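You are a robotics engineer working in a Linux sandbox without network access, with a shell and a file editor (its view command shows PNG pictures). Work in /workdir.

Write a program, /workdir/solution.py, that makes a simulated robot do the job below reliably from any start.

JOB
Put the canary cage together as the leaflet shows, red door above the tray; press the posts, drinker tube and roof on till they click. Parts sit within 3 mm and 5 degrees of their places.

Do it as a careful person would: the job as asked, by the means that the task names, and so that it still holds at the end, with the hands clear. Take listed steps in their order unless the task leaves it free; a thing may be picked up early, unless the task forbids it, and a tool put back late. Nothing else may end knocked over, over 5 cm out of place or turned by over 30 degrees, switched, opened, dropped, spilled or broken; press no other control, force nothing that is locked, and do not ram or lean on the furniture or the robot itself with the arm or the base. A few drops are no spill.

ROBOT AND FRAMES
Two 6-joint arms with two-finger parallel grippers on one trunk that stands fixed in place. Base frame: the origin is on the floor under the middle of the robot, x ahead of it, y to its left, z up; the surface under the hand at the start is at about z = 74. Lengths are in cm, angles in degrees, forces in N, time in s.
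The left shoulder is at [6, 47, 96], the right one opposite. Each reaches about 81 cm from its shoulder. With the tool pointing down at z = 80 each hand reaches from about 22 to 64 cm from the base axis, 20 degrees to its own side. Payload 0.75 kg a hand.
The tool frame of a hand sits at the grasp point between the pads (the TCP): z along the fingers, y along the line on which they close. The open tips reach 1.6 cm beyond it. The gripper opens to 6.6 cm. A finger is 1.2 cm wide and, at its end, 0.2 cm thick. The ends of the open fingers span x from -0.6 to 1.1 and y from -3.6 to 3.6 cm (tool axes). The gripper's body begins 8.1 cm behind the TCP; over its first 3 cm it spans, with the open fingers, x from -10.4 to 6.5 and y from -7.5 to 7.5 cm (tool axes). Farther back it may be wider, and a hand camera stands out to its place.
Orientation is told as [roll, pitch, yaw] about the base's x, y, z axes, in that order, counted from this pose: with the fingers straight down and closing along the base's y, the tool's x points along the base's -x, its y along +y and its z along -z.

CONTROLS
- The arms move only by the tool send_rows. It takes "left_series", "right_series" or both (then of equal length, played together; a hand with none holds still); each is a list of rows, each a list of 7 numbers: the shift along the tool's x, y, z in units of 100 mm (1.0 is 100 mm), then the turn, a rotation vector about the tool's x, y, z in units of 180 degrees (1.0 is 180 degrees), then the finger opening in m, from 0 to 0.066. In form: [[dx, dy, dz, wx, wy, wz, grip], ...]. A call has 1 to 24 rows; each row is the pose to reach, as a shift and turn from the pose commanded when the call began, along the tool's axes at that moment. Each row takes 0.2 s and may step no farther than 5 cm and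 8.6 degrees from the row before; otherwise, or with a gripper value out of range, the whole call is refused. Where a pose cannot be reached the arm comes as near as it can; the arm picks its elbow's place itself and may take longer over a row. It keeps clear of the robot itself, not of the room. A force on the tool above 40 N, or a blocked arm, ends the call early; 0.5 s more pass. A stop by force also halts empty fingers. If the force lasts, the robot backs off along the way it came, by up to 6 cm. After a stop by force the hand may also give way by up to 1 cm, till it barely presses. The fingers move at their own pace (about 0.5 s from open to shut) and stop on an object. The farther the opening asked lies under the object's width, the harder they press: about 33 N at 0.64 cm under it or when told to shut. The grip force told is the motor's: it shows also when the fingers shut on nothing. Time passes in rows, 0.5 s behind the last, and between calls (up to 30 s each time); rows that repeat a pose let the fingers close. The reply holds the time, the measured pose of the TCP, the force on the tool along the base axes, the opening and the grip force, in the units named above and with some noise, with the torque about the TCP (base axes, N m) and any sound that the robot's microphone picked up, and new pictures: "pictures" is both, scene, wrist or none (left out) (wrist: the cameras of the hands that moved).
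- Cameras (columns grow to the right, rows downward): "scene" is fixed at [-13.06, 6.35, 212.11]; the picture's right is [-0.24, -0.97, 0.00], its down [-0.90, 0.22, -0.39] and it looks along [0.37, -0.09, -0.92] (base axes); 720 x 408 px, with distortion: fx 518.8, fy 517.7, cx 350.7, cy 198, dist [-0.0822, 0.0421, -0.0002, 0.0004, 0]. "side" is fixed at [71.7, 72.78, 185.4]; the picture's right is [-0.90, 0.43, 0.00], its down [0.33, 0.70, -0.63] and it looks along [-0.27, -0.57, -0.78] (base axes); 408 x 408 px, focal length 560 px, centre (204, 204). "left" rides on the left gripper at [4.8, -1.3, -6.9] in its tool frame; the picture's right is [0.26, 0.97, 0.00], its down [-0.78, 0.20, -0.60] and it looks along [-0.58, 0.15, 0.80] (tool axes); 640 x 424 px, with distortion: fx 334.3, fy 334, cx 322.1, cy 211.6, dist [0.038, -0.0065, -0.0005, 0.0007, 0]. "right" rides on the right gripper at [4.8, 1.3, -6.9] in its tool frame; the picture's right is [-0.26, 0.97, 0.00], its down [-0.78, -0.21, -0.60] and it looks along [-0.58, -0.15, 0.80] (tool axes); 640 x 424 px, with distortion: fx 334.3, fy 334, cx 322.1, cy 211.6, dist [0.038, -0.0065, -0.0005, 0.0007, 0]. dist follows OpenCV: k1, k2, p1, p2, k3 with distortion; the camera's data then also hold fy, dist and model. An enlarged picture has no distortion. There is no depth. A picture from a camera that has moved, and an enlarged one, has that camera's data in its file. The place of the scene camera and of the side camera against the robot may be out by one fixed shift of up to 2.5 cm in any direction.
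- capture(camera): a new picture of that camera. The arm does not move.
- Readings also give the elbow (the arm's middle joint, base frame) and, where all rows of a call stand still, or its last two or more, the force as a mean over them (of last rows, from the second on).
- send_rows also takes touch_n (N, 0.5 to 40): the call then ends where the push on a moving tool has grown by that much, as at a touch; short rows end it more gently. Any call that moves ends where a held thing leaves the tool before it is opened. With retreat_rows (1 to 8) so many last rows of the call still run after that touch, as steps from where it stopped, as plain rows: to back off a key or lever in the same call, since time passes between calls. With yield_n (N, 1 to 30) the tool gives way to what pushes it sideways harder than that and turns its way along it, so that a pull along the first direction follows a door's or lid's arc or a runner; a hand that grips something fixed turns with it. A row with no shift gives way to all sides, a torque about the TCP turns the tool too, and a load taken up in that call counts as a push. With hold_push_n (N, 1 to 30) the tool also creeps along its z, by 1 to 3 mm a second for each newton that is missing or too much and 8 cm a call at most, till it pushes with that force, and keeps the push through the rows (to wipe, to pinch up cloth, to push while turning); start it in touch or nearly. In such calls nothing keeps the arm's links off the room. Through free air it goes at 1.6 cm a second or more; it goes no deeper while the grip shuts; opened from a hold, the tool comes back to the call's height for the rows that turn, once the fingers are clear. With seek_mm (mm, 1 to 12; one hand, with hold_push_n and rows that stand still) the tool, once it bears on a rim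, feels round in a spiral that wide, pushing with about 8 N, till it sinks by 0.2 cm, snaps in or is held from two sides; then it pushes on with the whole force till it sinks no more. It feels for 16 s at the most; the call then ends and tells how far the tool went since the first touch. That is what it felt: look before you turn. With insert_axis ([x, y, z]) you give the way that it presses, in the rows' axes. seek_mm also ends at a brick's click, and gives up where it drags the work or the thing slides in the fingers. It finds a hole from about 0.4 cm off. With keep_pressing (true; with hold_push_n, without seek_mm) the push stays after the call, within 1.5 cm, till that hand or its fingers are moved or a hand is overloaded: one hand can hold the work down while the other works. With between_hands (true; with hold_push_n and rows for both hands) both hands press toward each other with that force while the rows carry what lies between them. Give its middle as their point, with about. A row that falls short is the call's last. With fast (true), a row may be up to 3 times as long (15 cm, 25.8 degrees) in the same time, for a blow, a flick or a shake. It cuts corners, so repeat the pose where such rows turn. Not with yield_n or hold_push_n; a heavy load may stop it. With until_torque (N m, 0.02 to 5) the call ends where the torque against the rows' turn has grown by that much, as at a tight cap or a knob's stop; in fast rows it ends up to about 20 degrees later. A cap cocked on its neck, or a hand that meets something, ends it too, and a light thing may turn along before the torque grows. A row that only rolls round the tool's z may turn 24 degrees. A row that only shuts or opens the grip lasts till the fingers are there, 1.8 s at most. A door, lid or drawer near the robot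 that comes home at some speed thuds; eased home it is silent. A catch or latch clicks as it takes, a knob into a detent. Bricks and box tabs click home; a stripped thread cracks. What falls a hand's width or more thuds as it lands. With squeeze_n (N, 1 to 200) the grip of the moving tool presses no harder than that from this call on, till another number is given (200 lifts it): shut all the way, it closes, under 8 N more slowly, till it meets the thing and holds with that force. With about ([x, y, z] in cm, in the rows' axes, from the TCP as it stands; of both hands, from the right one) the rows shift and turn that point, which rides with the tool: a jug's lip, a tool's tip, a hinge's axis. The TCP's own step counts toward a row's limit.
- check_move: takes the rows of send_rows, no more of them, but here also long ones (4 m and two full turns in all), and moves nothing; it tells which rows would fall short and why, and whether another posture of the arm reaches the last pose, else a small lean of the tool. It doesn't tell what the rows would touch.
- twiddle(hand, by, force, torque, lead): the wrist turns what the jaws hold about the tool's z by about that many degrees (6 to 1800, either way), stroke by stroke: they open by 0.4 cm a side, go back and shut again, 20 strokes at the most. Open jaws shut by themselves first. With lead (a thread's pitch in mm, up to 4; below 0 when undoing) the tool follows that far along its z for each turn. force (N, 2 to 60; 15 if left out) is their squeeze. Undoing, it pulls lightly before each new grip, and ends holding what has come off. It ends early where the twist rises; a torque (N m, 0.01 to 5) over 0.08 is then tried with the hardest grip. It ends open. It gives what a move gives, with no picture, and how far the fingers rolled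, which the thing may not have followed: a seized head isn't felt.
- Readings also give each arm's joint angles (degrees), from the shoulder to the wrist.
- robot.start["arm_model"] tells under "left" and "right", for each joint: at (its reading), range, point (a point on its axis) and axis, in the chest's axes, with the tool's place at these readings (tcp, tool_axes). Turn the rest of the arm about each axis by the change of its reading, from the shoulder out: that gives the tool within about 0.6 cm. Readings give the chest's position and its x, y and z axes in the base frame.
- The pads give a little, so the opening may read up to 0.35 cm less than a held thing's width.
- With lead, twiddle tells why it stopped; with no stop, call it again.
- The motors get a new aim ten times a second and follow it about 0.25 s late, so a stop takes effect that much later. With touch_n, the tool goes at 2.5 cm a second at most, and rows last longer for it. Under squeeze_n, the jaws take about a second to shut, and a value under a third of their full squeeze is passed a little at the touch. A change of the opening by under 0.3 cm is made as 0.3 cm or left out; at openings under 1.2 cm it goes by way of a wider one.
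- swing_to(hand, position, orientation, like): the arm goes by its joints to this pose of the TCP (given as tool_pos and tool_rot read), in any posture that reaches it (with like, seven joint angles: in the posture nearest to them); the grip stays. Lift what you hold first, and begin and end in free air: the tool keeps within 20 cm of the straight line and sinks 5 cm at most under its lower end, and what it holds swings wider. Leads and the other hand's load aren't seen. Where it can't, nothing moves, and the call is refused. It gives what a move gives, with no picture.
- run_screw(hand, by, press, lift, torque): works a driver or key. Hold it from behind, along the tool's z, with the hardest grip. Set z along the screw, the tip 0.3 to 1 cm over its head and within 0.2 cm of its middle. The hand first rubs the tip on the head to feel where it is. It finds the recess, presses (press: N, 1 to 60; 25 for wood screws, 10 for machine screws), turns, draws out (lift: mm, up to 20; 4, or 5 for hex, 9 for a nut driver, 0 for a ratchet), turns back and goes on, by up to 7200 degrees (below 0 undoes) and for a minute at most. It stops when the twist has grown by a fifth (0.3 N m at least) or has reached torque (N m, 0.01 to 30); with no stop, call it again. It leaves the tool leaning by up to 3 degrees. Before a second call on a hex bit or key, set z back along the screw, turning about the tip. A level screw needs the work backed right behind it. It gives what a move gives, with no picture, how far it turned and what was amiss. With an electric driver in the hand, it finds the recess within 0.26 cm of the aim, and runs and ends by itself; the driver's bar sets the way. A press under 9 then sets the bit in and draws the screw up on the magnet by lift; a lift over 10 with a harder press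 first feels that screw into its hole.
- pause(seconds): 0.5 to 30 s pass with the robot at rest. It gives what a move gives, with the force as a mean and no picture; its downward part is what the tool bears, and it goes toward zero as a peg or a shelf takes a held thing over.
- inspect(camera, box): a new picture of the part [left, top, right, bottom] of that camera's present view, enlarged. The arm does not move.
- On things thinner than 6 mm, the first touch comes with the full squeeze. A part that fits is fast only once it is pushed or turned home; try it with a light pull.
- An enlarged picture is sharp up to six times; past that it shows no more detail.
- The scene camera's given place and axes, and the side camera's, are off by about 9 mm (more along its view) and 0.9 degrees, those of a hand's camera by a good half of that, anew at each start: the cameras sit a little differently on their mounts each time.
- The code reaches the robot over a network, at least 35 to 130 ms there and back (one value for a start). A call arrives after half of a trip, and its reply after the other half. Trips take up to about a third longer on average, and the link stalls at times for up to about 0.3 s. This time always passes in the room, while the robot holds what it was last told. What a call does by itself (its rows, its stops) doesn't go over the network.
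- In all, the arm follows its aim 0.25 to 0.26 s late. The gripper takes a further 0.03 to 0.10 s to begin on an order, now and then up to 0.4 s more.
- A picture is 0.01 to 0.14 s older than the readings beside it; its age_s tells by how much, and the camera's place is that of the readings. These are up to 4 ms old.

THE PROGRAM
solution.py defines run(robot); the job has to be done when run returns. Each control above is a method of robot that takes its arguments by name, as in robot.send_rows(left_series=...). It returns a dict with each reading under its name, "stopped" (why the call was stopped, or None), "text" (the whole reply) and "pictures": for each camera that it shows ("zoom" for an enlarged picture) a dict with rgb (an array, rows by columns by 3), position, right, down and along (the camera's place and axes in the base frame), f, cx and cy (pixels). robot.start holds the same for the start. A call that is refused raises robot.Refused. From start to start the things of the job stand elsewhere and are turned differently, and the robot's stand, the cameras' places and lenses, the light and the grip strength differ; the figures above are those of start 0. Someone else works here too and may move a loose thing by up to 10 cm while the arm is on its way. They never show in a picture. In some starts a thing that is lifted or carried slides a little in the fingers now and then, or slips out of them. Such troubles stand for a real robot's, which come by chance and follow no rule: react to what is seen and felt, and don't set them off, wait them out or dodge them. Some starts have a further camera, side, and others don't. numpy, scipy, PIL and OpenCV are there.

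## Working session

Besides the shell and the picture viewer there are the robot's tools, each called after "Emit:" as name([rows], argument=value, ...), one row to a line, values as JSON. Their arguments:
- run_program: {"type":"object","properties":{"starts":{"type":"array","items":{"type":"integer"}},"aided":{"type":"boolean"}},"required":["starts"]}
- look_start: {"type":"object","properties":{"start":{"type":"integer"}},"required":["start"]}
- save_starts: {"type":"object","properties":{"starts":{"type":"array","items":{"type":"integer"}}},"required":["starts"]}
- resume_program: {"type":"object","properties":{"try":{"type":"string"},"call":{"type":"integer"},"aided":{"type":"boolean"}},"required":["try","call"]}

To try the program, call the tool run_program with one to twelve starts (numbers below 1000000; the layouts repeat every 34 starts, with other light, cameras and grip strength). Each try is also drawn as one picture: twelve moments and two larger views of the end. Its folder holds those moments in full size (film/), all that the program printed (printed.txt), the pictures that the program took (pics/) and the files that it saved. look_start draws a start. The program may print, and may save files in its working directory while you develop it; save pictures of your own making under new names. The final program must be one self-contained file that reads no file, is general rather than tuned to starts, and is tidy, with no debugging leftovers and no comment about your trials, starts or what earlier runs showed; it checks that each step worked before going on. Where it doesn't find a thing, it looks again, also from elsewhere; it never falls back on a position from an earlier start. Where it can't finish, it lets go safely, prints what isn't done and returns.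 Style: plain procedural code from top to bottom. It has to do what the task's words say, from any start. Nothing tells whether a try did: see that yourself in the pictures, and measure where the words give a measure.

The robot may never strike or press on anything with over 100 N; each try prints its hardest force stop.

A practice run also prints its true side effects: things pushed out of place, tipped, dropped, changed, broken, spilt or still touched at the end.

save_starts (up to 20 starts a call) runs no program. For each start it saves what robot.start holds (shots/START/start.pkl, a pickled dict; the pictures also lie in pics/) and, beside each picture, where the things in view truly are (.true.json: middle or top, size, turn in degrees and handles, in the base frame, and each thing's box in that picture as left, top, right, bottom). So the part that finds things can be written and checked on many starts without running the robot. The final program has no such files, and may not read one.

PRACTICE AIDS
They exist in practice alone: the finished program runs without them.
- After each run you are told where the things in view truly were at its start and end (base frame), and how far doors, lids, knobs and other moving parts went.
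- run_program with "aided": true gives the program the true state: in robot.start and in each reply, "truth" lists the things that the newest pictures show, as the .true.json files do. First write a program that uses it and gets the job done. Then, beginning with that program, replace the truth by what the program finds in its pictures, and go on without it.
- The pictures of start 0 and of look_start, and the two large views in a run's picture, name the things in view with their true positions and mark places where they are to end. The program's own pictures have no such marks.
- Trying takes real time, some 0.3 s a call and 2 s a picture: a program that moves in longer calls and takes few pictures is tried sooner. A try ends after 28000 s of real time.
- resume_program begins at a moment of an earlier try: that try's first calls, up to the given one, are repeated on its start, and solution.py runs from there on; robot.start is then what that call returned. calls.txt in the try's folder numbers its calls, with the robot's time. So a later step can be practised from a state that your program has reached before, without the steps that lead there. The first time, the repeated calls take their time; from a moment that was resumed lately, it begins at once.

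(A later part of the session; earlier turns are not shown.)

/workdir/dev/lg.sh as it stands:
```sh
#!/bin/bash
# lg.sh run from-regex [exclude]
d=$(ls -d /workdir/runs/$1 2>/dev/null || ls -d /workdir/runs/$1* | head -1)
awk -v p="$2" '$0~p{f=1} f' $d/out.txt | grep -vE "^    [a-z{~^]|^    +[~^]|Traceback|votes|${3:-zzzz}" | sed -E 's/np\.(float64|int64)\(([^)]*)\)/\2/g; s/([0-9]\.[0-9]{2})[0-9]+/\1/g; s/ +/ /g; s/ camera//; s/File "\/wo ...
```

```bash
cd /workdir/dev; cat src/i_plan.py
```

```text
# ---------------------------------------------------------------- where the parts go, and how they can be held

CLIP_SEAT, DOOR_SEAT = shift(0, 6, 4.6) @ turn("z", 180), shift(0, -6, 4.6)
SEATS = {"grille": [shift(z=2.6)], "tray": [shift(0, -2.4, 0.34)], "clip panel": [CLIP_SEAT], "door panel": [DOOR_SEAT],
         "post": [shift(x, y, 4.6) for x in (-10, 10) for y in (-6, 6)],
         "end panel": [shift(10 * s, 0, 4.6) @ turn("z", 90 * s) for s in (-1, 1)],
         "perch": [shift(x, 0, 11.6) for x in (-4.5, 4.5)], "cuttlebone": [CLIP_SEAT @ shift(0, 0.8, 8.2)],
         "foot": [DOOR_SEAT @ shift(7.17, -1.85, 2.1)], "tube": [shift(z=3.4)],
         "feeder": [shift(11.45 * s, 0, 5.9) @ turn("z", 90 * s) for s in (-1, 1)], "roof": [shift(z=18.7)]}

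# The ways by which a part may come to its seat, as poses against the seat; it is let go at the last.
PANEL_WAY = [[shift(z=16.2), shift(z=8), shift()]]
LEANING = shift(z=-3.5) @ turn("x", -8) @ shift(z=3.5)
CORNERED = [shift(8.9 - inset, 5.1 - inset, z) @ turn("y", 5) @ turn("x", -8.5) @ shift(-8.9, -5.1)
            for inset, z in ((0.8, 3.4), (0.52, 2.7), (-0.6, 0.05))]
WAYS = {"base": [[shift(z=2.5), shift()]], "post": [[shift(z=3.2), shift()]], "roof": [[shift(z=3), shift()]],
        "grille": [[turn("z", flip) @ step @ turn("z", flip) for step in (*CORNERED, shift())] for flip in (0, 180)],
        "tray": [[shift(0, -14, 2), shift(0, -13.2, 0.1), shift(y=-8.2)]],
        "clip panel": PANEL_WAY, "door panel": PANEL_WAY, "end panel": PANEL_WAY,
        "perch": [[shift(z=9.5) @ turn("z", a), shift(z=3.5) @ turn("z", a), shift(z=2.5), shift(z=0.4)] for a in (-32, 32)],
        "cuttlebone": [[shift(0, 2.5, 10.5) @ LEANING, shift(0, 1, 3.5) @ LEANING, shift(z=3) @ LEANING, shift(z=0.9) @ LEANING]],
        "foot": [[shift(0, -3.5, 1.5), shift(z=1.5), shift()]], "feeder": [[shift(0, -2.3, 1.7), shift(z=1.7), shift()]],
        "tube": [[shift(0, -0.8, 3), shift(z=1.5), shift()]]}
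TIGHT = 0.12


def twins_of(kind):
    """The turns that leave a part as it is."""
    if kind == "perch":
        return [turn("z", flip) @ turn("y", roll) for flip in (0, 180) for roll in range(-40, 41, 10)]
    step = {"post": 90, "tube": 15, "grille": 180, "roof": 180, "end panel": 180, "cuttlebone": 180}.get(kind, 360)
    return [turn("z", angle) for angle in range(0, 360, step)]


def pinches(point, yaw, width, most, cost=0.0, pose=np.eye(4), backs=(0.3, 0.9)):
    """Grasps on a point that close along the y axis turned by yaw, from above or tilted by up to most degrees."""
    return [(pose @ shift(*point) @ turn("z", yaw) @ DOWN @ turn("y", tilt) @ turn("z", flip) @ shift(-0.15, 0, -back),
             width, cost + 0.5 * back + 0.004 * abs(tilt))
            for tilt in range(-most, most + 1, 15) for flip in (0, 180) for back in backs]


def all_pinches(kind):
    if kind == "base":
        return sum([pinches((x, 6.3 * s, 4.2), 0, 2.2, 30, 0.2 * abs(x), backs=(0.7,)) for s in (-1, 1) for x in (-5, 0, 5)]
                   + [pinches((10.2 * s, 0, 4.2), 90, 2.4, 30, 1.5, backs=(0.7,)) for s in (-1, 1)], [])
    if kind == "tray":
        return pinches((0, -6.45, 1), 90, 2.4, 75) + sum([pinches((8.15 * s, y, 0.8), 90, 0.3, 60, 1 - 0.2 * y, backs=(1.1,)) for s in (-1, 1) for y in (-1.5, 0.5)], []) \
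            + pinches((0, -5.1, 1.3), 0, 0.6, 45, 1, shift(2.8)) + pinches((0, -5.1, 1.3), 0, 0.6, 45, 1, shift(-2.8))
    if kind == "post":
        return sum([pinches((0, 0, z), yaw, 2.5 if yaw % 90 else 1.8, 105, 0.05 * z + 3 * bool(yaw % 90), backs=(0.2,))
                    for z in (4, 7, 10, 12.6) for yaw in (0, 45, 90, 135)], []) \
            + sum([pinches((0, y, 0), 90, 1.8, 15, 4, turn("z", yaw) @ turn("x", 90), (1.1,)) for y in (4, 8) for yaw in range(0, 360, 90)], [])
    if "panel" in kind:
        half = 5.5 if kind == "end panel" else 9.5
        return sum([pinches((x, 0, 13.3), 0, 0.4, 75, 0.35 * abs(x), backs=(0.3,)) for x in np.linspace(2 - half, half - 2, 5)], [])
    if kind == "perch":
        return sum([pinches((0, y, 0), 90, 1.2, 60, 0.3 * abs(y), turn("y", roll)) for y in (-2, 0, 2) for roll in range(-30, 31, 15)], []) \
            + sum([pinches((0, y, 0), 90, 1.2, 0, 4 + 0.3 * abs(y), backs=(1.2,)) for y in (-2, 0, 2)], [])
    if kind == "cuttlebone":
        return sum([pinches((0, 0, z), 90, 3.1, 105, 0.2 * z) + pinches((0, 0, z), 0, 1, 105, 0.2 * z) for z in (0.5, 1.8)], []) \
            + sum([pinches((0, 0, 0), 90, 3.1, 0, 4, shift(z=-1.2) @ turn("x", side), (1.27,)) for side in (-90, 90)], [])
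    if kind == "foot":
        return sum([pinches((0, 0, 2), yaw, 3, 90, abs(yaw - 90) / 30, backs=(0.5, 1.05)) for yaw in range(0, 180, 10)], []) \
            + pinches((0, 1.15, 2.9), 0, 5.3, 90, 5, backs=(1.1, 1.5))
    if kind == "feeder":
        return sum([pinches((0, -0.4, z), 90, 4.4, 90, 0.1 * z) for z in (2, 3)], []) + pinches((0, -1.87, 3.3), 0, 0.25, 60, 1) \
            + sum([pinches((2.07 * s, -0.4, 3.3), 90, 0.25, 45, 1.5) for s in (-1, 1)], []) \
            + pinches((0, -0.4, 1.3), 0, 3.2, 105, 5, backs=(0.6,))
    if kind == "tube":
        return sum([pinches((0, 0, 3.6), yaw, 2.78, 120, backs=(0.5, 1.0)) for yaw in range(0, 180, 15)], [])
    return pinches((0, 0, 1.4), 90, 0.56, 75) if kind == "grille" else pinches((0, 0, 6.25), 0, 1.26, 75)


def hand_gap(pose, width, points):
    """The least gap (cm, up to 1) between points and a hand at a pose; the body is given a wider berth."""
    shape, local = hand_shape(round(width, 1)), apply(inv(pose), points)
    local = local[((local > shape["corners"].min(0) - 1.5) & (local < shape["corners"].max(0) + 1.5)).all(1)]
    return min(1.0, (outside(shape, local).min(1) - BERTH).min()) if len(local) else 1.0


@lru_cache(maxsize=None)
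def grasps_of(kind):
    """The holds on a part: each is a cost, the tool's pose in the part's frame and the width between the pads."""
    return [(cost, pose, width) for pose, width, cost in all_pinches(kind)
            if min(hand_gap(pose, width + more, SHAPES[kind]["fine"]) for more in (0.3, 1.2)) > 0]


def close_room(hand, spot, name, planned=False):
    """What is in the way of an arm that moves a part, with closely set points near spot. The other arm will make room."""
    without = family_of(name)
    clouds = [apply(pose_of(other), thing["shape"]["fine"]) for other, thing in things.items()
              if thing["shape"] and other not in without and norm(pose_of(other)[:3, 3] - spot) < 45]
    if holder_of(name) == OTHER[hand] and not planned:
        clouds.append(apply(pose_of(OTHER[hand]), hand_shape(round(arms[OTHER[hand]]["width"], 1))["fine"]))
    fine = np.vstack([*clouds, state.clutter])
    return {**room_for(hand, without, alone=True), "fine": fine[norm(fine - spot, axis=1) < 34], "known": {},
            "load": SHAPES[kind_of(name)]["corners"], "tight": -0.1 if holder_of(name) == hand else TIGHT}


def way_cost(hand, poses, width, room):
    """What it costs in closeness to things that the arm stands at these poses of its tool; infinite where it can't."""
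    least = 1.0
    for pose in poses:
        key = round(width, 1), np.round(pose * 50).astype(int).tobytes()
        if key not in room["known"]:
            tips = apply(pose, hand_shape(round(width, 1))["corners"][:16])
            free = min(floor_gap(tips), hand_gap(pose, width, room["fine"]))
            q = joints_for(hand, pose) if free > room["tight"] else None
            room["known"][key] = -1 if q is None else min(free, clearance(hand, q, room, width, fingers=False) - 0.7)
        least = min(least, room["known"][key])
        if least <= room["tight"]:
            return np.inf
    return 4 * max(0.6 - least, 0)


def way_strain(hand, poses):
    """The worst strain along poses of the tool (the last axis but two runs along the way)."""
    q = solve_joints(hand, poses)
    jump = np.abs(np.diff(q, axis=-2)).max((-1, -2))
    return np.where(jump < 70, strain(hand, q).max(-1), np.inf)


def way_off(hand, tool, width, room):
    """The best place for an open hand to come from to a grasp, or go to after it, with its cost."""
    offs = [tool @ shift(z=-4.5), shift(z=3.5) @ tool @ shift(z=-1.5), shift(z=5) @ tool]
    costs = []
    for off in offs:
        costs.append(0.7 * len(costs) + way_cost(hand, [blend(tool, off, 0.5), off], width, room)
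                     + 0.3 * way_strain(hand, np.array([tool, off])))
        if costs[-1] < 1:
            break
    return min(costs), offs[int(np.argmin(costs))]


def lift_of(name, pose):
    """Where a part goes first when it is taken up: straight up, and out from under the deck."""
    kind = kind_of(name)
    under = DECK_EDGE + 1.5 - apply(pose, SHAPES[kind]["corners"])[:, 0].min()
    if ("panel" in kind or kind == "post") and pose[2, 2] > 0.9:
        return pose @ shift(z=3.2)
    return shift(max(under, 0), 0, 2 if under > 0 else 3.5 if kind == "cuttlebone" else 2.5) @ pose


def stop_cost(hand, name, pose, grasp, width, room):
    """What it costs to take a part up, or put it down, at a pose."""
    cost = way_cost(hand, [pose @ grasp], width + 1.2, room)
    cost += cost < np.inf and way_cost(hand, [lift_of(name, pose) @ grasp], width, room)
    return cost + (cost < np.inf and way_off(hand, pose @ grasp, width + 1.2, room)[0])


def route_cost(hand, route, grasp, width, room):
    if floor_gap(apply(route[0], room["load"])) < 0.5:
        return np.inf
    cost = way_cost(hand, [route[-1] @ grasp], width + 0.7, room)
    cost += cost < np.inf and way_cost(hand, route[:-1] @ grasp, width, room)
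    return cost + (cost < np.inf and way_off(hand, route[-1] @ grasp, width + 0.7, room)[0])


def holds_on(hand, name):
    """The grasps that a hand has or can get on a part where it is, each as (cost, pose in the part's frame, width)."""
    parent, pose = things[name]["parent"], pose_of(name)
    if parent in HANDS:
        return [(0.0, inv(things[name]["pose"]), arms[hand]["span"])] if parent == hand else []
    costs, poses, widths = (np.array(column) for column in zip(*grasps_of(kind_of(name))))
    costs = costs + way_strain(hand, np.stack([pose @ poses, lift_of(name, pose) @ poses], 1))
    room = close_room(hand, pose[:3, 3], name)
    holds = [(costs[k] + stop_cost(hand, name, pose, poses[k], widths[k], room), poses[k], widths[k])
             for k in np.nonzero(costs < np.inf)[0]]
    return sorted([hold for hold in holds if hold[0] < np.inf], key=lambda hold: hold[0])


def routes_to(kind, seat):
    """For each way to a seat and each twin of the part, the part's poses along it."""
    return np.array([[seat @ step @ twin for step in way] for way in WAYS[kind] for twin in twins_of(kind)])


def seatings(hand, name, routes, holds, count=1):
    """The best pairs of a hold and a route (in the room's frame), each as (cost, hold, number of the route)."""
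    if not holds:
        return []
    table = way_strain(hand, routes[:, None] @ np.array([hold[1] for hold in holds])[:, None]) + [hold[0] for hold in holds]
    room, found = close_room(hand, routes[0, -1, :3, 3], name, True), {}
    for r, k in zip(*np.unravel_index(np.argsort(table, axis=None), table.shape)):
        bound = sorted(option[0] for option in found.values())[count - 1] if len(found) >= count else np.inf
        if table[r, k] >= bound:
            break
        cost = table[r, k] + route_cost(hand, routes[r], *holds[k][1:], room)
        if cost < found.get(k, [np.inf])[0]:
            found[k] = cost, holds[k], r
    return sorted(found.values(), key=lambda option: option[0])[:count]


def bare_spots(name):
    """Points on the table that are clear of all things but this one, and of the room that has to stay free."""
    spots = PLAN[55:140:5, 55:350:5].reshape(-1, 3)
    near = room_for(None, family_of(name), alone=True)["tree"].query(spots)[0]
    near = np.minimum(near, cKDTree(state.keep_free).query(spots)[0] - 4)
    size = radius_of(SHAPES[kind_of(name)])
    return spots[(near > size + 2) & (state.table[tuple(cells_of(spots).T)] > 0.7 * size + 2)]


def stops_for(name, aloft):
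    """Poses in which a part can wait for a new grasp: on the table, or in the air between the hands."""
    kind, now = kind_of(name), pose_of(name)
    if aloft:
        leans = [turn("x", a) for a in (-30, 0, 30)] + [turn("y", a) for a in (-45, 45)] + [turn("x", 90), turn("y", 90)]
        spots, poses = [(x, y, z) for x in (28, 38) for y in (-10, 0, 10) for z in (102, 108)], leans
        poses = [pose @ shift(*-middle_of(SHAPES[kind])) for pose in poses]
    else:
        spots = bare_spots(name)
        spots = spots[spots[:, 0] > DECK_EDGE + 13] if kind == "cuttlebone" else spots
        spots = some_of(spots[np.argsort(norm(spots - (35, 0, TABLE), axis=1))], 45)
        if kind == "feeder" and set(state.seated) == {"grille", "tray"}:
            spots += list(apply(pose_of("grille"), [(x, 0, 0.3) for x in (-4.5, 4.5)]))
        rests = rests_of(kind) if kind == "cuttlebone" else rests_of(kind)[:1]
        poses = [max([rest @ twin for rest in rests for twin in twins_of(kind)], key=lambda pose: pose[2, :3] @ now[2, :3])]
    return np.array([shift(*spot) @ turn("z", yaw) @ pose for spot in spots for yaw in range(0, 360, 20) for pose in poses]).reshape(-1, 4, 4)


def hands_apart(old, new):
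    """For two lists of holds on one part: the gaps (cm, up to 1) between the two hands, both a little open."""
    clouds = [apply(pose, hand_shape(round(width + 1.2, 1))["fine"]) for _, pose, width in new]
    return np.array([[hand_gap(pose, width + 0.8, cloud) for cloud in clouds] for _, pose, width in old])


def pass_cost(stop, giver, old, taker, new, name, rooms):
    """What it costs to pass a part from one grasp to another at a stop."""
    cost, spot = 0.0, stop[:3, 3].round(-1)
    for hand, (_, grasp, width), (_, facing, span) in ((giver, old, new), (taker, new, old)):
        if (hand, *spot) not in rooms:
            rooms[(hand, *spot)] = close_room(hand, spot, name, True)
        room = rooms[(hand, *spot)]
        if stop[2, 3] < TABLE + 10:
            cost += stop_cost(hand, name, stop, grasp, width, room)
        else:
            q, load = solve_joints(hand, stop @ grasp), apply(inv(grasp), SHAPES[kind_of(name)]["cloud"])
            bodies = arm_bodies(OTHER[hand], solve_joints(OTHER[hand], stop @ facing), span + 0.8)
            limbs = np.vstack([apply(pose, shape["cloud"]) for shape, pose in bodies[1:]])
            if not clearance(hand, q, {**room, "points": np.vstack([room["points"], limbs])}, width, load) > 2.5:
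                return np.inf
            room = {**room, "known": {}, "fine": np.vstack([room["fine"], apply(bodies[0][1], bodies[0][0]["fine"])])}
            cost += way_off(hand, stop @ grasp, width + 1.0, room)[0]
        if cost == np.inf:
            break
    return cost


def some_of(items, count):
    """The first third of so many items, and the rest spread over what remains."""
    rest = range(count // 3, len(items))
    return list(items[:count // 3]) + [items[k] for k in rest[::len(rest) // (count - count // 3) + 1]]


def plan_relay(name, holds, routes, aloft):
    """The best stop between a hold that a hand can get and one that suits the routes; without routes, any will do."""
    stops, rooms, options = stops_for(name, aloft), {}, []
    if not len(stops) or not any(holds.values()):
        return {"cost": np.inf}

    def usable(some):
        return [hold for hold in some if apply(stops[0] @ hold[1], hand_shape(round(hold[2] + 1.2, 1))["corners"])[:, 2].min() > TABLE + TIGHT]

    def table(hand, some):
        tools = stops[:, None] @ np.array([hold[1] for hold in some])
        after = tools @ shift(z=-4.5) if aloft else shift(z=3) @ tools
        upward = np.maximum(tools[..., 2, 2] + 0.1, 0)
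        return way_strain(hand, np.stack([tools, after], 2)) + 6 * upward + [hold[0] for hold in some]

    every = usable(sorted(grasps_of(kind_of(name)), key=lambda hold: hold[0]))
    olds = {hand: some_of(usable(holds[hand]), 75) for hand in HANDS}
    news = {hand: some_of(every if routes is None else [(cost, *hold[1:]) for cost, hold, _ in seatings(hand, name, routes, every, 90)], 75)
            for hand in HANDS}
    tables = [{hand: table(hand, some[hand]) for hand in HANDS if some[hand]} for some in (olds, news)]
    far = norm(stops[:, :3, 3] - pose_of(name)[:3, 3], axis=1)[:, None] / 40
    for giver, taker in itertools.product(*tables):
        a, b = tables[0][giver], tables[1][taker]
        if aloft and giver != taker:
            apart = hands_apart(olds[giver], news[taker])
            i, j = np.nonzero(apart > 0.5)
            total = a[:, i] + b[:, j] + far + 4 * (1 - apart[i, j])
            options += [(total[s, k], s, giver, i[k], taker, j[k]) for s in range(len(stops)) for k in np.argsort(total[s])[:2]]
        elif not aloft:
            options += [(a[s, i] + b[s, j] + far[s, 0], s, giver, i, taker, j)
                        for s in range(len(stops)) for i in np.argsort(a[s])[:2] for j in np.argsort(b[s])[:2]]
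    best = {"cost": np.inf}
    for cost, s, giver, i, taker, j in sorted(options)[:1500]:
        if cost + 2.3 >= best["cost"]:
            break
        cost += 2 + pass_cost(stops[s], giver, olds[giver][i], taker, news[taker][j], name, rooms)
        if cost < best["cost"]:
            best = {"cost": cost, "hand": giver, "hold": olds[giver][i], "stop": stops[s], "new hold": news[taker][j]}
    return best


def plan_for(name, routes, direct):
    """How a part gets along one of the routes: straight away, or, if that costs too much, by way of a stop for a new grasp."""
    holds = {hand: holds_on(hand, name) for hand in HANDS}
    plans = [{"cost": cost, "hand": hand, "hold": hold, "route": r} for hand in HANDS if routes is not None
             for cost, hold, r in seatings(hand, name, routes, holds[hand])] + [{"cost": np.inf}]
    slender = kind_of(name) in ("post", "perch") or "panel" in name or name == "cuttlebone" and routes is not None
    if not slender and all(plan["cost"] > direct for plan in plans):
        plans.append(plan_relay(name, holds, routes, False))
    if name != "base" and routes is not None and all(plan["cost"] > direct for plan in plans):
        plans.append(plan_relay(name, holds, routes, True))
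    return min(plans, key=lambda plan: plan["cost"])
```

```bash
cd /workdir/dev; ./lg.sh 032_start1 "tray" "sight|measure" | head -90
```

```text
 14.4 spot scene tray [0.88]
 14.4 spot scene panel rack [0.57]
 14.4 spot scene grille [0.9]
 14.4 spot scene feeder 1 [0.76]
 14.4 spot scene feeder 2 [0.82]
 14.4 spot scene foot [0.65]
 14.4 spot scene perch rack [0.74]
 14.4 spot scene tube [0.93]
 14.4 spot scene cuttlebone [0.63]
 68.5 wider base: share 0.26 -> 0.52 d2 3
 80.2 == checkpoint s1 cpu 36
 80.2 errors base -0.1,0.5,-0.0/-0 tray -0.6,0.3,-0.0/0 gril 0.2,0.2,0.0/1 door -0.6,0.7,0.0/1 clip -0.5,0.7,-0.0/1 end -0.7,0.6,0.1/1 end -0.5,0.6,0.1/1 perc 0.2,0.3,-0.
 80.2 STEP 1 grille
 80.2 site cost grille 0.48
 80.2 site grille [ 45.02 -12.64 73.97] -93.57 moved (0.0, 0.0) cage site [34. -2. 74.]
 80.2 plan grille {'cost': 0.48, 'hand': 'right', 'hold': 0.5, 'route': 0}
 92.2 settle right 0.13
 94.4 settle right 0.03
 95.6 grip right grille width 0.49 of 0.56 off [-0.02 0. -0.03 -0.22 -0.29 0.17]
 96.9 plan grille {'cost': 0.0, 'hand': 'right', 'hold': 0.0, 'route': 0}
 96.9 == checkpoint held grille cpu 41
 104.8 wider base: share 0.43 -> 0.45 d2 1
 104.8 wider base: share 0.44 -> 0.44 d2 1
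 112.4 lead [-0.42 -0.46 4.23] miss [ 0.31 0.28 -0.15] force [-6.7 -4.9 -0.8] width 0.49 ERR [-0. -0.03 0.06] tilt 10
 112.4 settle right 0.52
 113.2 settle right 0.19
 114.0 settle right 0.13
 116.8 lead [0.7 0.66 1.58] miss [-0.39 -0.24 0.15] force [-1.5 0.1 1.8] width 0.49 ERR [0.23 0.36 0.01] tilt 10
 119.7 lead [ 0.31 0.42 -0.1 ] miss [-0.14 0.17 0.35] force [ 3.7 3.8 -0.9] width 0.49 ERR [0.28 0.48 0.05] tilt 1
 123.2 wider base: share 0.47 -> 0.46 d2 3
 123.2 seated? grille [True] off 0.16 [-0.09 0.09 0.05 -0.03 0. 0.11] ERR [ 0.01 -0. 0.05] tilt 0
 123.2 == checkpoint s2 cpu 46
 123.2 errors base -0.2,0.8,-0.0/1 tray -0.5,0.6,0.0/0 gril -0.2,0.8,0.0/1 door -0.5,0.9,0.0/1 clip -0.4,0.9,-0.0/1 end -0.6,0.8,0.1/1 end -0.4,0.8,0.1/1 perc 0.2,0.6,-0.
 123.2 STEP 2 tray
 123.2 site cost tray 5.15
 123.2 site tray [42. -9. 74.] -135.0 moved (5.31, 41.86) cage site [34. -2. 74.]
 123.2 plan foot {'cost': 2.90, 'hand': 'right', 'hold': 0.2, 'stop': array([ 28.4, -24.9, 74. ]), 'new hold': 0.2}
 160.2 settle right 0.20
 161.9 settle right 0.04
 163.1 grip right foot width 2.84 of 3.00 off [ 0.01 0.05 -0. -0.05 -0.11 -0.21]
 164.4 plan foot {'cost': 2.65, 'hand': 'right', 'hold': 0.0, 'stop': array([ 28.4, -24.9, 74. ]), 'new hold': 0.2}
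 172.9 plan base {'cost': 0.35, 'hand': 'right', 'hold': 0.3, 'route': 0}
 180.6 settle right 0.16
 182.6 settle right 0.10
 183.8 grip right base width 2.15 of 2.20 off [ 0.06 0.04 -0.08 -0.2 -0. 0.18]
 185.0 plan base {'cost': 0.0, 'hand': 'right', 'hold': 0.0, 'route': 0}
 190.4 == checkpoint trouble cpu 86
tray: the base has slipped out of the fingers; trying again
 201.7 spot scene base [0.56]
 201.7 site cost tray 4.61
 201.7 site tray [39. -9. 74.] -165.00 moved (1.68, 140.46) cage site [34. -2. 74.]
 201.7 plan base {'cost': 0.35, 'hand': 'right', 'hold': 0.3, 'route': 0}
 229.6 == checkpoint trouble cpu 109
tray: the right arm can't follow the line; trying again
 236.9 site cost tray 4.11
 236.9 site tray [39. -9. 74.] -165.00 moved (1.69, 39.52) cage site [34. -2. 74.]
 236.9 plan base {'cost': 0.35, 'hand': 'right', 'hold': 0.3, 'route': 0}
 276.3 plan base {'cost': 0.35, 'hand': 'right', 'hold': 0.3, 'route': 0}
 295.4 right stopped: ['chest position: [-0.01, -0.0, 95.99]', 'chest axes: [[1.0, 0.0, 0.0], [0.0, 1.0, 0.0], [0.0, 0.0, 1.0]]']
 295.4 settle right 12.10
 312.2 settle right 0.94
 313.0 settle right 0.46
 313.8 settle right 0.14
 315.2 settle right 0.12
 316.5 grip right base width 2.15 of 2.20 off [ 0.02 -0.08 0.08 0.07 0.2 -0.07]
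 317.7 plan base {'cost': 0.0, 'hand': 'right', 'hold': 0.0, 'route': 0}
 330.4 plan tray {'cost': 6.63, 'hand': 'left', 'hold': 2.4, 'stop': array([ 28.2, 10.5, 101.1]), 'new hold': 1.5}
 337.9 settle left 0.31
 340.7 settle left 0.08
 342.1 settle left 0.23
 343.1 settle left 0.11
 344.3 grip left tray width 0.61 of 0.60 off [ 0.07 0.09 -0.02 0.04 -0.14 0.02]
 345.5 plan tray {'cost': 4.19, 'hand': 'left', 'hold': 0.0, 'stop': array([ 28.2, 10.5, 101.1]), 'new hold': 1.5}
 363.9 settle right 0.39
 365.2 settle right 0.26
 366.6 settle right 0.17
 367.5 settle right 0.26
 369.5 grip right tray width 0.20 of 0.30 off [-0.13 0.28 -0.12 -0.19 -0.26 0.29]
 372.2 plan tray {'cost': 0.18, 'hand': 'right', 'hold': 0.0, 'route': 0}
 372.2 == checkpoint held tray cpu 145
 380.6 == checkpoint trouble cpu 147
tray: no clear way for the right arm; trying again
 380.6 plan tray {'cost': 0.18, 'hand': 'right', 'hold': 0.0, 'route': 0}
 380.6 == checkpoint held tray cpu 147
 380.6 == checkpoint trouble cpu 147
tray: no clear way for the right arm; trying again
 380.6 plan tray {'cost': 0.17, 'hand': 'right', 'hold': 0.0, 'route': 0}
 380.6 == checkpoint held tray cpu 148
 380.6 == checkpoint trouble cpu 148
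 dv.py", line 143, in dev_run
```

```bash
cd /workdir/dev; cat src/f_motion.py
```

```text
# ---------------------------------------------------------------- moving an arm

SAG = np.array([0, 0.026, 0.022, 0.055, 0.03, 0])
STICK = np.array([0.28, 0.1, 0.35, 0.15, 0.15, 0.22])
GAINS = np.array([43, 265, 227, 78, 37, 10.4])


def lags(hand, read):
    """How far past their angles the joints are aimed to bear the arm's weight, and their dead bands (degrees)."""
    links = link_poses(hand, read)
    twists = np.degrees(joint_twists(links))
    lever = -(twists[:3] - skew(apply(links[5], (0, 0, -10))) @ twists[3:])[2]
    band = STICK + arms[hand]["stick"] + np.abs(lever) * [0, 0.012, 0, 0, 0, 0]
    return arms[hand]["trim"] - SAG * lever, np.maximum(band, 0.05)


def give_for(hand, force, point):
    """How far past their angles the joints are aimed (degrees) so that the hand pushes with a force (N) at a point."""
    twists = np.degrees(joint_twists(link_poses(hand, joints_now(hand))))
    return np.degrees(force @ (twists[:3] - skew(point) @ twists[3:]) / 100 / GAINS)


def has_lost(hand):
    """Whether the fingers have closed further than the part that they held lets them."""
    arm = arms[hand]
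    return arm["holds"] is not None and arm["width"] < max(arm["span"] - 0.6, 0.35 * arm["span"])


def send(hand, poses):
    """Sends the tool's aim through these poses. False if the arm was stopped or fell short."""
    arm, poses, done = arms[hand], list(poses), True
    while poses:
        back, rows, last = inv(arm["aim"]), [], np.zeros(6)
        while poses and len(rows) < 24:
            row = untwist(back @ poses[0])
            over = max(norm(row[:3] - last[:3]) / 4.9, np.degrees(norm(row[3:] - last[3:])) / 8.4)
            if rows and (norm(row[3:]) > 2.6 or over > 1 and norm(row[3:]) > 1):
                break
            if over > 1:
                poses.insert(0, blend(arm["aim"], poses[0], 0.5))
                continue
            arm["aim"], last = poses.pop(0), row
            rows.append([*(row[:3] / 10).tolist(), *(row[3:] / np.pi).tolist(), arm["grip"] / 100])
        reply = note(state.robot.send_rows(**{hand + "_series": rows}))
        if reply["stopped"] or "out of reach" in reply["text"]:
            log(hand, "stopped:", reply["text"].split("\n")[-2:])
            arm.update(aim=tool_at(hand, arm["read"]), adrift=True)
            if arm["holds"]:
                note(state.robot.pause(seconds=1))
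            done, poses = False, []
        for side in filter(has_lost, HANDS):
            raise Trouble(f"the {kind_of(arms[side]['holds'])} has slipped out of the fingers")
    return done


def take_aim(hand):
    """In free air, gives the arm an aim that is known, at about the place where it stands."""
    arm = arms[hand]
    aim = tool_at(hand, arm["read"] + lags(hand, arm["read"])[0])
    angles = Rotation.from_matrix((aim @ DOWN)[:3, :3]).as_euler("xyz", degrees=True)
    try:
        note(state.robot.swing_to(hand=hand, position=aim[:3, 3].tolist(), orientation=angles.tolist()))
        arm.update(aim=aim, adrift=False)
    except state.robot.Refused:
        arm.update(aim=tool_at(hand, arm["read"]) if arm["aim"] is None else arm["aim"], adrift=True)


def follow(hand, path, free=True, press=None, hold=0):
    """Takes the joints through true angles, one set for each row, aiming past their sag and friction.

    Moves in free air teach the sag and the friction. With press, the aim also gives way for that force (N)."""
    arm = arms[hand]
    reads = [arm["read"]] + [q - arm["offset"] - arm["flex"] for q in path]
    way, aims = np.zeros(6), []
    for k in range(1, len(reads)):
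        way = np.clip((reads[min(k + 1, len(path))] - reads[max(k - 2, 0)]) / 0.06, -1, 1)
        sag, band = lags(hand, reads[k])
        aims.append(reads[k] + sag + way * band + (0 if press is None else press * k / len(path)))
    done = send(hand, [tool_at(hand, q) for q in aims + aims[-1:] * hold])
    if done and free:
        sag, band = lags(hand, arm["read"])
        rest = aims[-1] - arm["read"] - sag
        slid = (arm["read"] - reads[0]) * way > 0.1
        miss = np.clip(rest - np.where(slid, way * band, np.clip(rest, -band, band)), -0.8, 0.8)
        arm["trim"] = np.clip(arm["trim"] + 0.45 * miss, -1.2, 1.2)
        arm["stick"] = np.clip(arm["stick"] + 0.1 * miss * way * slid, -0.15, 0.4)
    return done


def line_to(hand, goal, pace=1.5, start=None):
    """True joint angles along a straight line of the tool, pace cm apart. None if a part is out of reach."""
    start = pose_of(hand) if start is None else start
    length, angle = gap(start, goal)
    count = int(max(length / pace, angle / (2.5 * pace))) + 1
    path = solve_joints(hand, np.array([blend(start, goal, k / count) for k in range(count + 1)]))
    return list(path[1:]) if np.abs(np.diff(path, axis=0)).max() < 25 else None


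def slide(hand, goal, pace=1.5, free=True):
    path = line_to(hand, goal, pace)
    if path is None:
        raise Trouble(f"the {hand} arm can't follow the line")
    return follow(hand, path, free)


def settle(hand, goal, tolerance, points=((0, 0, 0),), axes=np.eye(3), tries=5):
    """Corrects the tool in free air till its points read close to where they lie at goal, along some axes."""
    for k in range(tries):
        miss = norm((apply(pose_of(hand), points) - apply(goal, points)) @ axes.T, axis=1).max()
        log("   settle", hand, "%.3f" % miss)
        if miss < tolerance * (1 + 0.15 * k):
            return
        slide(hand, goal, 1.0)


def set_grip(hand, width, rows=3):
    arms[hand]["grip"] = float(np.clip(width, 0, 6.6))
    send(hand, [arms[hand]["aim"]] * rows)


# ---------------------------------------------------------------- keeping clear

def free_hands():
    return [hand for hand in HANDS if arms[hand]["holds"] is None]


def holder_of(name):
    while name in things:
        name = things[name]["parent"]
    return name


def room_for(hand, without=(), alone=False):
    """Points on everything that is in an arm's way."""
    clouds = [apply(pose_of(name), thing["shape"]["cloud"]) for name, thing in things.items()
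              if thing["shape"] and name not in without and (hand is None or holder_of(name) != hand)]
    clouds += [state.clutter, np.linspace((DECK_EDGE, -70, DECK), (DECK_EDGE, 70, DECK), 100)]
    if not alone:
        clouds += [apply(pose, shape["cloud"]) for shape, pose in arm_bodies(OTHER[hand])] + arms[OTHER[hand]]["needs"]
    points = np.vstack(clouds)
    return {"points": points, "tree": cKDTree(points)}


def floor_gap(points):
    """How far points stay over the table, and over the robot's own deck."""
    over_deck = np.maximum(points[:, 0] - DECK_EDGE, points[:, 2] - DECK)
    return min(points[:, 2].min() - TABLE, over_deck.min())


def clearance(hand, q, room, width=None, load=None, fingers=True):
    """The least gap (cm, up to 4) between the arm at true angles q, or its load of points, and the room."""
    least, bodies = 4.0, arm_bodies(hand, q, width)
    for shape, pose in bodies:
        local = apply(inv(pose), room["points"])
        near = local[((local > shape["corners"].min(0) - 4) & (local < shape["corners"].max(0) + 4)).all(1)]
        first = 0 if fingers or shape is not bodies[0][0] else len(shape["solids"]) - 1
        if len(near):
            least = min(least, outside(shape, near)[first:].min())
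        least = min(least, floor_gap(apply(pose, shape["corners"][16 if first else 0:])))
    if load is not None:
        points = apply(bodies[0][1], load)
        least = min(least, floor_gap(points), room["tree"].query(points, distance_upper_bound=5)[0].min() - 0.4)
    return least


def load_of(hand):
    """Points, in the tool's axes, on all that a hand carries."""
    clouds = [apply(inv(pose_of(hand)) @ pose_of(name), thing["shape"]["cloud"]) for name, thing in things.items()
              if thing["shape"] and holder_of(name) == hand]
    return np.vstack(clouds) if clouds else None


def sweep(hand, a, b):
    """How far (cm) the hand's farthest parts travel between two sets of joint angles, and how far it turns."""
    poses = [tool_at(hand, a + (b - a) * part) for part in np.linspace(0, 1, 7)]
    steps = np.array([gap(p, q) for p, q in zip(poses, poses[1:])]).max(0) * 6
    return steps[0], steps[1]


def leg_is_clear(hand, a, b, room, load, ends, margin):
    """Whether the arm keeps a margin from a to b; near the path's two ends it may be as close as it is there."""
    length, angle = sweep(hand, a, b)
    count = int((length + 0.25 * angle) / (0.8 + 0.7 * margin)) + 2
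    for k in sorted(range(count + 1), key=lambda k: abs(k - count / 2)):
        q = a + (b - a) * k / count
        need = min([margin] + [room_there + 0.04 * margin * np.abs(q - end).max() for end, room_there in ends]) - 0.25
        if clearance(hand, q, room, load=load) < need:
            return False
    return True


def raised(q, lift):
    return np.clip(q + lift * np.array([0, -1, 0.25, 0, 0.75, 0]), LOWEST, HIGHEST)


def ways_out(hand, end, clear, trail=()):
    """Short paths from a posture into freer air: along a line of the tool, then lifting the arm, or back along a trail."""
    tool = tool_at(hand, end)
    outs = [out for cm in (4, 9) for out in (tool @ shift(z=-cm), shift(z=cm) @ tool)] + [shift(3, 0, 3) @ tool]
    firsts = [[end]] + [[end, q] for q in (joints_for(hand, out) for out in outs) if q is not None and clear(end, q)]
    ways = list(enumerate(firsts))
    for k, way in enumerate(firsts[:1] + firsts[1:][-2:]):
        tops = [raised(way[-1], lift) for lift in (10, 22, 40)]
        tops += [raised(way[-1] + state.random.normal(size=6) * [15, 10, 15, 20, 20, 20], 20) for _ in range(3)]
        ways += [(2 + 2 * k + 1.5 * j, way + [q]) for j, q in enumerate(tops) if clear(way[-1], q)]
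    legs = list(itertools.takewhile(lambda leg: clear(*leg), zip([end, *trail], trail)))
    return ways + [(2 + k, [end, *trail[:k + 1]]) for k in range(len(legs))]


def find_path(hand, goal, room):
    start, load = joints_now(hand), load_of(hand)
    ends = [(q, clearance(hand, q, room, load=load)) for q in (start, goal)]
    for margin in (2.5, 1.4, 0.7) if ends[1][1] > 0.1 else ():
        def clear(a, b):
            return leg_is_clear(hand, a, b, room, load, ends, margin)

        if clear(start, goal):
            return [goal]
        pairs = itertools.product(ways_out(hand, start, clear, arms[hand]["trail"]), ways_out(hand, goal, clear))
        for (_, out), (_, back) in sorted(pairs, key=lambda pair: pair[0][0] + pair[1][0])[1:200]:
            if clear(out[-1], back[-1]):
                return out[1:] + back[::-1]
    return None


def run_path(hand, path):
    if arms[hand].get("adrift", True):
        take_aim(hand)
    rows, a = [], joints_now(hand)
    arms[hand]["trail"] = [*path[::-1], a]
    for b in path:
        length, angle = sweep(hand, a, b)
        count = int(max(length / 4.4, angle / 7.6)) + 1
        speeds = np.ones(count) if count < 3 else np.r_[0.5, np.ones(count - 1), 0.5]
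        rows += [a + (b - a) * part for part in np.cumsum(speeds) / speeds.sum()]
        a = b
    if not follow(hand, rows):
        raise Trouble(f"the {hand} arm was stopped on its way")


def rest_angles(hand, inward=25):
    return np.array([-inward if hand == "left" else inward, -55, 125, 0, 95, 0.0])


def path_to(hand, goal, remedy):
    """A clear way to true joint angles; where there is none, the remedy is tried first."""
    path = find_path(hand, goal, room_for(hand))
    if path is None:
        remedy()
        path = find_path(hand, goal, room_for(hand))
    if path is None:
        raise Trouble(f"no clear way for the {hand} arm")
    return path


def park(hand, inward=25):
    """Takes an arm to its rest; out of a tight spot, it goes back the way it came."""
    goal = rest_angles(hand, inward)
    if np.abs(joints_now(hand) - goal).max() > 8:
        run_path(hand, path_to(hand, goal, lambda: run_path(hand, arms[hand]["trail"])))


def travel(hand, goal):
    """Takes the arm to true joint angles by a clear way; the other arm makes room if it has to."""
    run_path(hand, path_to(hand, goal, lambda: arms[OTHER[hand]]["holds"] or park(OTHER[hand])))


def reserve(hand, poses):
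    """Keeps the other arm out of the room that an arm and its load need at these poses of the tool."""
    other, load = OTHER[hand], load_of(hand)
    needs = [apply(pose, shape["cloud"]) for q in solve_joints(hand, np.array(poses)) if not np.isnan(q).any()
             for shape, pose in arm_bodies(hand, q)] + [apply(pose, load) for pose in poses if load is not None]
    if needs and arms[other]["holds"] is None and clearance(other, joints_now(other), {"points": np.vstack(needs)}) < 2.5:
        park(other)
    arms[hand]["needs"] = needs
```

```bash
cd /workdir/dev; cat dv.py | head -170; ls ../runs/032_start1 ../runs/032_start1/cp; ./lg.sh 032_start1 "^ 380.6 == checkpoint trouble" | tail -30
```

```text
"""dev helpers on top of the source parts"""
import sys,glob,pickle,json,time,os
sys.path.insert(0,'/workdir/dev')
import numpy as np
DEV=dict(n=0,truth=None,show=True,shots=[])
def log(*a): print(('%6.1f'%DEV.get('t',0)),*a)
def show(pic,name,shape,pose,others,share):
    if not DEV['show']: return
    DEV['n']+=1;os.makedirs('ov',exist_ok=True)
    im=overlay(pic,[(shape,pose)],others);cv2.putText(im,'%s %.2f t%.0f'%(name,share,DEV.get('t',0)),(3,im.shape[0]-6),0,.5,(0,0,255),1)
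    cv2.imwrite('ov/%03d.jpg'%DEV['n'],im)
for _f in sorted(glob.glob('/workdir/dev/src/[a-z]_*.py')):
    exec(compile(open(_f).read(),_f,'exec'),globals())
np.set_printoptions(precision=2,suppress=True,linewidth=170)
_note=note
def note(reply):
    DEV['t']=reply.get('t',DEV.get('t',0))
    if reply.get('truth'): DEV['truth']=reply['truth']
    DEV['reply']=reply
    return _note(reply)
def overlay(pic,bodies,others=(),sc=1.0,crop=None,gain=1):
    im=np.clip(pic['rgb'][:,:,::-1]*gain,0,255).astype('u1').copy()
    if sc!=1: im=cv2.resize(im,None,fx=sc,fy=sc,interpolation=cv2.INTER_CUBIC)
    for k,(shape,pose) in enumerate(bodies):
        m=edge_marks(pic,shape,pose,list(others)+[b for j,b in enumerate(bodies) if j!=k],most=1500)
        if not len(m['own']): continue
        px=(project(pic,apply(pose,m['point']))+.5)*sc
        for (u,v),s,c in zip(px,m['same'],m['own']):
            cv2.circle(im,(int(u),int(v)),0 if sc<1.5 else 1,(255,0,255) if s.all() else (0,255,255) if c not in(YELLOW,WHITE,WOOD) else (255,0,0),-1)
    if crop is not None: im=im[int(crop[1]*sc):int(crop[3]*sc),int(crop[0]*sc):int(crop[2]*sc)]
    return im
def sheet(ims,cols,name='/workdir/dev/o.png',labels=None):
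    H=max(i.shape[0] for i in ims);W=max(i.shape[1] for i in ims)
    ims=[cv2.copyMakeBorder(i,0,H-i.shape[0],0,W-i.shape[1],0) for i in ims]
    for k,i in enumerate(ims): cv2.putText(i,str(labels[k] if labels else k),(3,14),0,0.5,(0,0,255),1)
    while len(ims)%cols: ims.append(np.zeros_like(ims[0]))
    cv2.imwrite(name,np.vstack([np.hstack(ims[r:r+cols]) for r in range(0,len(ims),cols)]))
def truth_pose(t,z=None):
    return shift(t['centre'][0],t['centre'][1],t['foot_top_z'][0] if z is None else z)@turn('z',t['yaw'])
def record(camera,focus,radius,tag):
    "a picture kept with the camera's believed pose"
    pic=take_picture(camera,focus,radius);shot=next(iter(DEV['reply']['pictures'].values()))
    DEV['shots'].append(dict(tag=tag,shot=shot,eye=pose_of(camera+' camera'),truth=DEV['truth'],tools={h:pose_of(h) for h in HANDS},widths={h:arms[h]['width'] for h in HANDS}))
    return pic
def fit_dims(build,dims,free,views,pose,spans=(6,4,3,3),cov=None,sig=0.3,eye=(0.06,0.15)):
    """views: [pic, pose of the thing's parent in the camera, extra dims]; fits dims and one pose, and a small error for each view"""
    dims=dict(dims);d0=dict(dims);prior=pose.copy();cov=spread(.5,3) if cov is None else cov;n=len(free)
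    loc=[np.eye(4) for v in views]
    for span in spans:
        cache={}
        def get(extra):
            k=tuple(sorted(extra.items()))
            if k not in cache:
                sh=build({**dims,**extra});D=[]
                for f in free:
                    a=build({**dims,**extra,f:dims[f]+0.002})
                    key=lambda s:np.c_[s['point'],s['na']*3,s['nb']*3]
                    key2=lambda s:np.c_[s['point'],s['nb']*3,s['na']*3]
                    tr=cKDTree(np.vstack([key(a),key2(a)]));dd,ii=tr.query(key(sh));ii%=len(a['point'])
                    d=(a['point'][ii]-sh['point']);d-=sh['along']*np.sum(d*sh['along'],1)[:,None];d[norm(d,axis=1)>0.02]=0
                    D.append(d/0.002)
                cache[k]=sh,D
            return cache[k]
        N=n+6+6*len(views);rows=[];shares=[]
        for i,(pic,par,ex) in enumerate(views):
            sh,D=get(ex);P=par@pose@loc[i]
            m=edge_marks(pic,sh,P,ex.get('others',()) if 0 else pic.get('others',()),most=1000)
            if len(m['own'])<10: shares.append(0);continue
            px,J=slopes(pic,P,m);where,suit=edge_finds(pic,m,px,span)
            A=np.zeros((len(J),N));A[:,n:n+6]=J;A[:,n+6+6*i:n+12+6*i]=J
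            for k,d in enumerate(D): A[:,k]=np.sum(J[:,:3]*d[m['index']],1)
            rows.append((A,where,suit,mark_weights(pic,P,m)*8));shares.append((suit*np.exp(-.5*(where/1.5)**2)).max(1).mean())
        A,where,suit,w=(np.concatenate(r) for r in zip(*rows))
        from scipy.linalg import block_diag
        W=block_diag(np.eye(n)/sig**2,inv(cov),*[inv(spread(*eye))]*len(views))
        off=np.r_[[dims[k]-d0[k] for k in free],untwist(inv(prior)@pose),np.concatenate([untwist(l) for l in loc])];x=np.zeros(N)
        for width in np.geomspace(span/2,max(1,span/4),6):
            miss=where-(A@x)[:,None];vote=suit*np.exp(-.5*(miss/width)**2);vote/=vote.sum(1,keepdims=True)+.15
            H=(A.T*w*vote.sum(1))@A+W;x+=np.linalg.solve(H,A.T@(w*(vote*miss).sum(1))-W@(off+x))
        for k,s in zip(free,x): dims[k]+=s
        pose=pose@twist(x[n:n+6]);loc=[l@twist(x[n+6+6*i:n+12+6*i]) for i,l in enumerate(loc)]
    print(' '.join(f'{k}={dims[k]:.3f}({s:.3f})' for k,s in zip(free,np.sqrt(np.diag(inv(H))))),'shares',np.round(shares,2))
    return dims,pose,[v[1]@pose@l for v,l in zip(views,loc)]
NAMES={'cage base':'base','dirt tray':'tray','floor grille':'grille','seed feeder':'feeder','drinker foot':'foot','corner post':'post'}
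def errors(truth,only=None):
    "belief against truth: bbox centres and yaw"
    out=[]
    for t in truth:
        k=NAMES.get(t['name'],t['name']);c=[n for n in things if kind_of(n)==k]
        if only and k not in only: continue
        if not c: out.append(k+' MISSING');continue
        e={n:apply(pose_of(n),(0,0,2.3) if n=='base' else middle_of(SHAPES[kind_of(n)]))-t['centre'] for n in c};n=min(e,key=lambda n:norm(e[n]))
        out.append('%s %.1f,%.1f,%.1f/%.0f'%(n[:4],*e[n],wrap(yaw_of(pose_of(n))-t['yaw'],{'post':90,'grille':180,'cuttlebone':180,'perch':180,'end panel':180}.get(k,360))))
    return ' '.join(out)
def dump(f='state.pkl'):
    th={n:{**t,'shape':bool(t['shape'])} for n,t in things.items()}
    pickle.dump(dict(things=th,arms=arms,state={k:v for k,v in vars(state).items() if k!='robot'},truth=DEV['truth']),open(f,'wb'))
def restore(f,robot=None):
    D=pickle.load(open(f,'rb'));things.clear();arms.clear();arms.update(D['arms']);vars(state).update(D['state']);state.robot=robot;DEV['truth']=D['truth']
    SHAPES['base']=base_shape()
    for a in arms.values(): a.setdefault('trail',[])
    if 'fallen' not in D['state']: state.fallen=set()
    if 'faint' not in D['state']:
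        state.faint,state.rack_home=set(),None
        if hasattr(state,'done'): state.done+=(state.done>10)-(state.done in (2,3))
    for t in D['things'].values(): t['votes']=float(np.ptp(t['votes'])) if np.ndim(t['votes']) else t['votes']
    if 'seated' not in D['state']:
        state.seated={n:t['pose'] for n,t in D['things'].items() if t['parent']=='base'}
        for n,p in state.seated.items():
            k=kind_of(n)
            if k=='post' or 'panel' in k: state.seated[n]=min([s@w for s in SEATS[k] for w in twins_of(k)],key=lambda q:sum(gap(p,q)));D['things'][n]['shape']=False
    for n,p in state.seated.items():
        if kind_of(n)=='post' or 'panel' in n: SHAPES['base']=combine(SHAPES['base'],SHAPES[kind_of(n)],p)
    things.update({n:{**t,'shape':SHAPES[kind_of(n)] if t['shape'] else None} for n,t in D['things'].items()})
_take_picture=take_picture
def take_picture(camera,focus=None,radius=None):
    pic=_take_picture(camera,focus,radius)
    if DEV['show']:
        os.makedirs('st',exist_ok=True);shot=dict(next(iter(DEV['reply']['pictures'].values())))
        shot['rgb']=cv2.imencode('.jpg',shot['rgb'],[cv2.IMWRITE_JPEG_QUALITY,97,cv2.IMWRITE_JPEG_SAMPLING_FACTOR,cv2.IMWRITE_JPEG_SAMPLING_FACTOR_444])[1]
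        state.shot=shot,camera;dump('st/%07.1f.pkl'%DEV['t']);del state.shot
    return pic
def replay(run,t):
    "state and picture nearest to time t"
    F=glob.glob(f'/workdir/runs/{run}*/st/*.pkl');restore(min(F,key=lambda f:abs(float(os.path.basename(f)[:-4])-t)))
    shot,camera=state.shot;DEV['show']=False
    return {**prepare({**shot,'rgb':cv2.imdecode(shot['rgb'],1)}),'camera':camera+' camera'}
def checkpoint(tag):
    os.makedirs('cp',exist_ok=True);r={'t':DEV['t']};state.key=np.r_[r['t'],np.degrees(0),arms['left']['read'],arms['right']['read']]
    dump('cp/%07.1f_%s.pkl'%(r['t'],tag.replace(' ','')));log('== checkpoint',tag,'cpu %.0f'%time.process_time())
def resume(robot):
    t=robot.start['t'];F=[f for f in glob.glob('/workdir/runs/*/cp/*.pkl') if abs(float(os.path.basename(f).split('_')[0])-t)<1.5]
    def d(f):
        k=pickle.load(open(f,'rb'))['state']['key'];return abs(k[0]-t)+sum(np.abs(k[2+6*i:8+6*i]-solve_joints(h,read_tool(robot.start,h))).max() for i,h in enumerate(HANDS))
    f=min(F,key=d);restore(f,robot);log('resumed',f,d(f));note(robot.start)
def dev_run(robot,until=99):
    import traceback
    sys.stdout=open('out.txt','w',buffering=1)
    if robot.start['t']>0.01: resume(robot)
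    else: begin(robot);state.done=0
    try:
        while state.done<min(until,len(STEPS)):
            log('STEP',state.done,STEPS[state.done]);do_step(STEPS[state.done]);state.done+=1;checkpoint('s%d'%state.done)
            if DEV['truth']: log('errors',errors(DEV['truth']))
    except Exception:
        traceback.print_exc(file=sys.stdout);dump('fail.pkl')
def true_error(name):
    "belief minus truth of a part's middle against the base, in the base's axes"
    tr=DEV['reply'].get('truth') or DEV['truth'] or []
    b=[t for t in tr if t['name']=='cage base'];c=[t for t in tr if NAMES.get(t['name'],t['name']).replace('drinker ','').replace('cage ','')==kind_of(name)]
    if not b or not c: return ''
    B=pose_of('base');mine=centre_of(name)-apply(B,(0,0,2.3));t=min(c,key=lambda t:norm(mine-np.subtract(t['centre'],b[0]['centre'])));e=mine-np.subtract(t['centre'],b[0]['centre'])
    return 'ERR '+str(e@B[:3,:3])+' tilt %d'%t['tilt']
_checkpoint=checkpoint
def checkpoint(tag):
    "a forced slip, for the kinds that drops.json names for this start"
    _checkpoint(tag)
    if 'drops' not in DEV: DEV['drops']=list(json.load(open('/workdir/dev/drops.json')).get(os.getcwd().split('start')[-1],[]))
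    if tag.startswith('held ') and kind_of(tag[5:]) in DEV['drops']:
        name=tag[5:];DEV['drops'].remove(kind_of(name));hand=holder_of(name)
        if pose_of(hand)[2,3]>TABLE+22: return
        log('FORCED DROP',name);slide(hand,shift(0.4,0.3,1.5)@pose_of(hand));set_grip(hand,arms[hand]['span']+1,2);set_grip(hand,0,3)
../runs/032_start1:
calls.txt
cp
fail.pkl
film
film.png
out.txt
ov
pics
printed.txt
solution.py
st

../runs/032_start1/cp:
00080.2_s1.pkl
00096.9_heldgrille.pkl
00123.2_s2.pkl
00190.4_trouble.pkl
00229.6_trouble.pkl
00372.2_heldtray.pkl
00380.6_heldtray.pkl
00380.6_trouble.pkl
 380.6 == checkpoint trouble cpu 147
tray: no clear way for the right arm; trying again
 380.6 sight scene base: share 0.77 d2 0.4 [-0.02 0.1 0.03 0.02 0.02 0.01]
 380.6 sight scene roof: share 0.85 d2 0.0 [ 0. 0.01 0.02 -0.02 0.02 0. ]
 380.6 sight scene feeder 1: share 0.66 d2 0.2 [-0.01 0.01 0.06 -0.03 0.07 0.01]
 380.6 sight scene feeder 2: share 0.69 d2 0.5 [-0.03 0.02 0.22 0. 0.02 -0.14]
 380.6 sight scene foot: share 0.75 d2 0.2 [ 0.02 0.01 0.26 0.03 -0.01 -0.04]
 380.6 sight scene cuttlebone: share 0.82 d2 0.3 [ 0.02 0.03 0.15 0.07 -0.02 -0.05]
 380.6 plan tray {'cost': 0.18, 'hand': 'right', 'hold': 0.0, 'route': 0}
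 380.6 == checkpoint held tray cpu 147
 380.6 == checkpoint trouble cpu 147
tray: no clear way for the right arm; trying again
 380.6 sight scene base: share 0.82 d2 0.0 [-0.01 -0. 0.04 0.01 0.02 -0.01]
 380.6 sight scene roof: share 0.85 d2 0.0 [-0. 0. 0.01 -0.02 0.02 -0. ]
 380.6 sight scene feeder 1: share 0.66 d2 0.2 [-0.01 0.01 0.06 -0.03 0.08 0. ]
 380.6 sight scene feeder 2: share 0.69 d2 0.4 [-0.04 0.02 0.24 -0. 0.02 -0.11]
 380.6 sight scene foot: share 0.79 d2 0.2 [ 0.02 0.01 0.27 0.03 0. -0.01]
 380.6 sight scene cuttlebone: share 0.82 d2 0.2 [ 0.02 0.03 0.14 0.06 -0.02 -0.05]
 380.6 plan tray {'cost': 0.17, 'hand': 'right', 'hold': 0.0, 'route': 0}
 380.6 == checkpoint held tray cpu 148
 380.6 == checkpoint trouble cpu 148
 dv.py", line 143, in dev_run
 m_run.py", line 139, in do_step
 m_run.py", line 135, in do_step
 m_run.py", line 69, in fit_next
 l_seat.py", line 272, in fit
 j_hands.py", line 21, in go_to
 f_motion.py", line 267, in travel
 f_motion.py", line 254, in path_to
dv.Trouble: no clear way for the right arm
```

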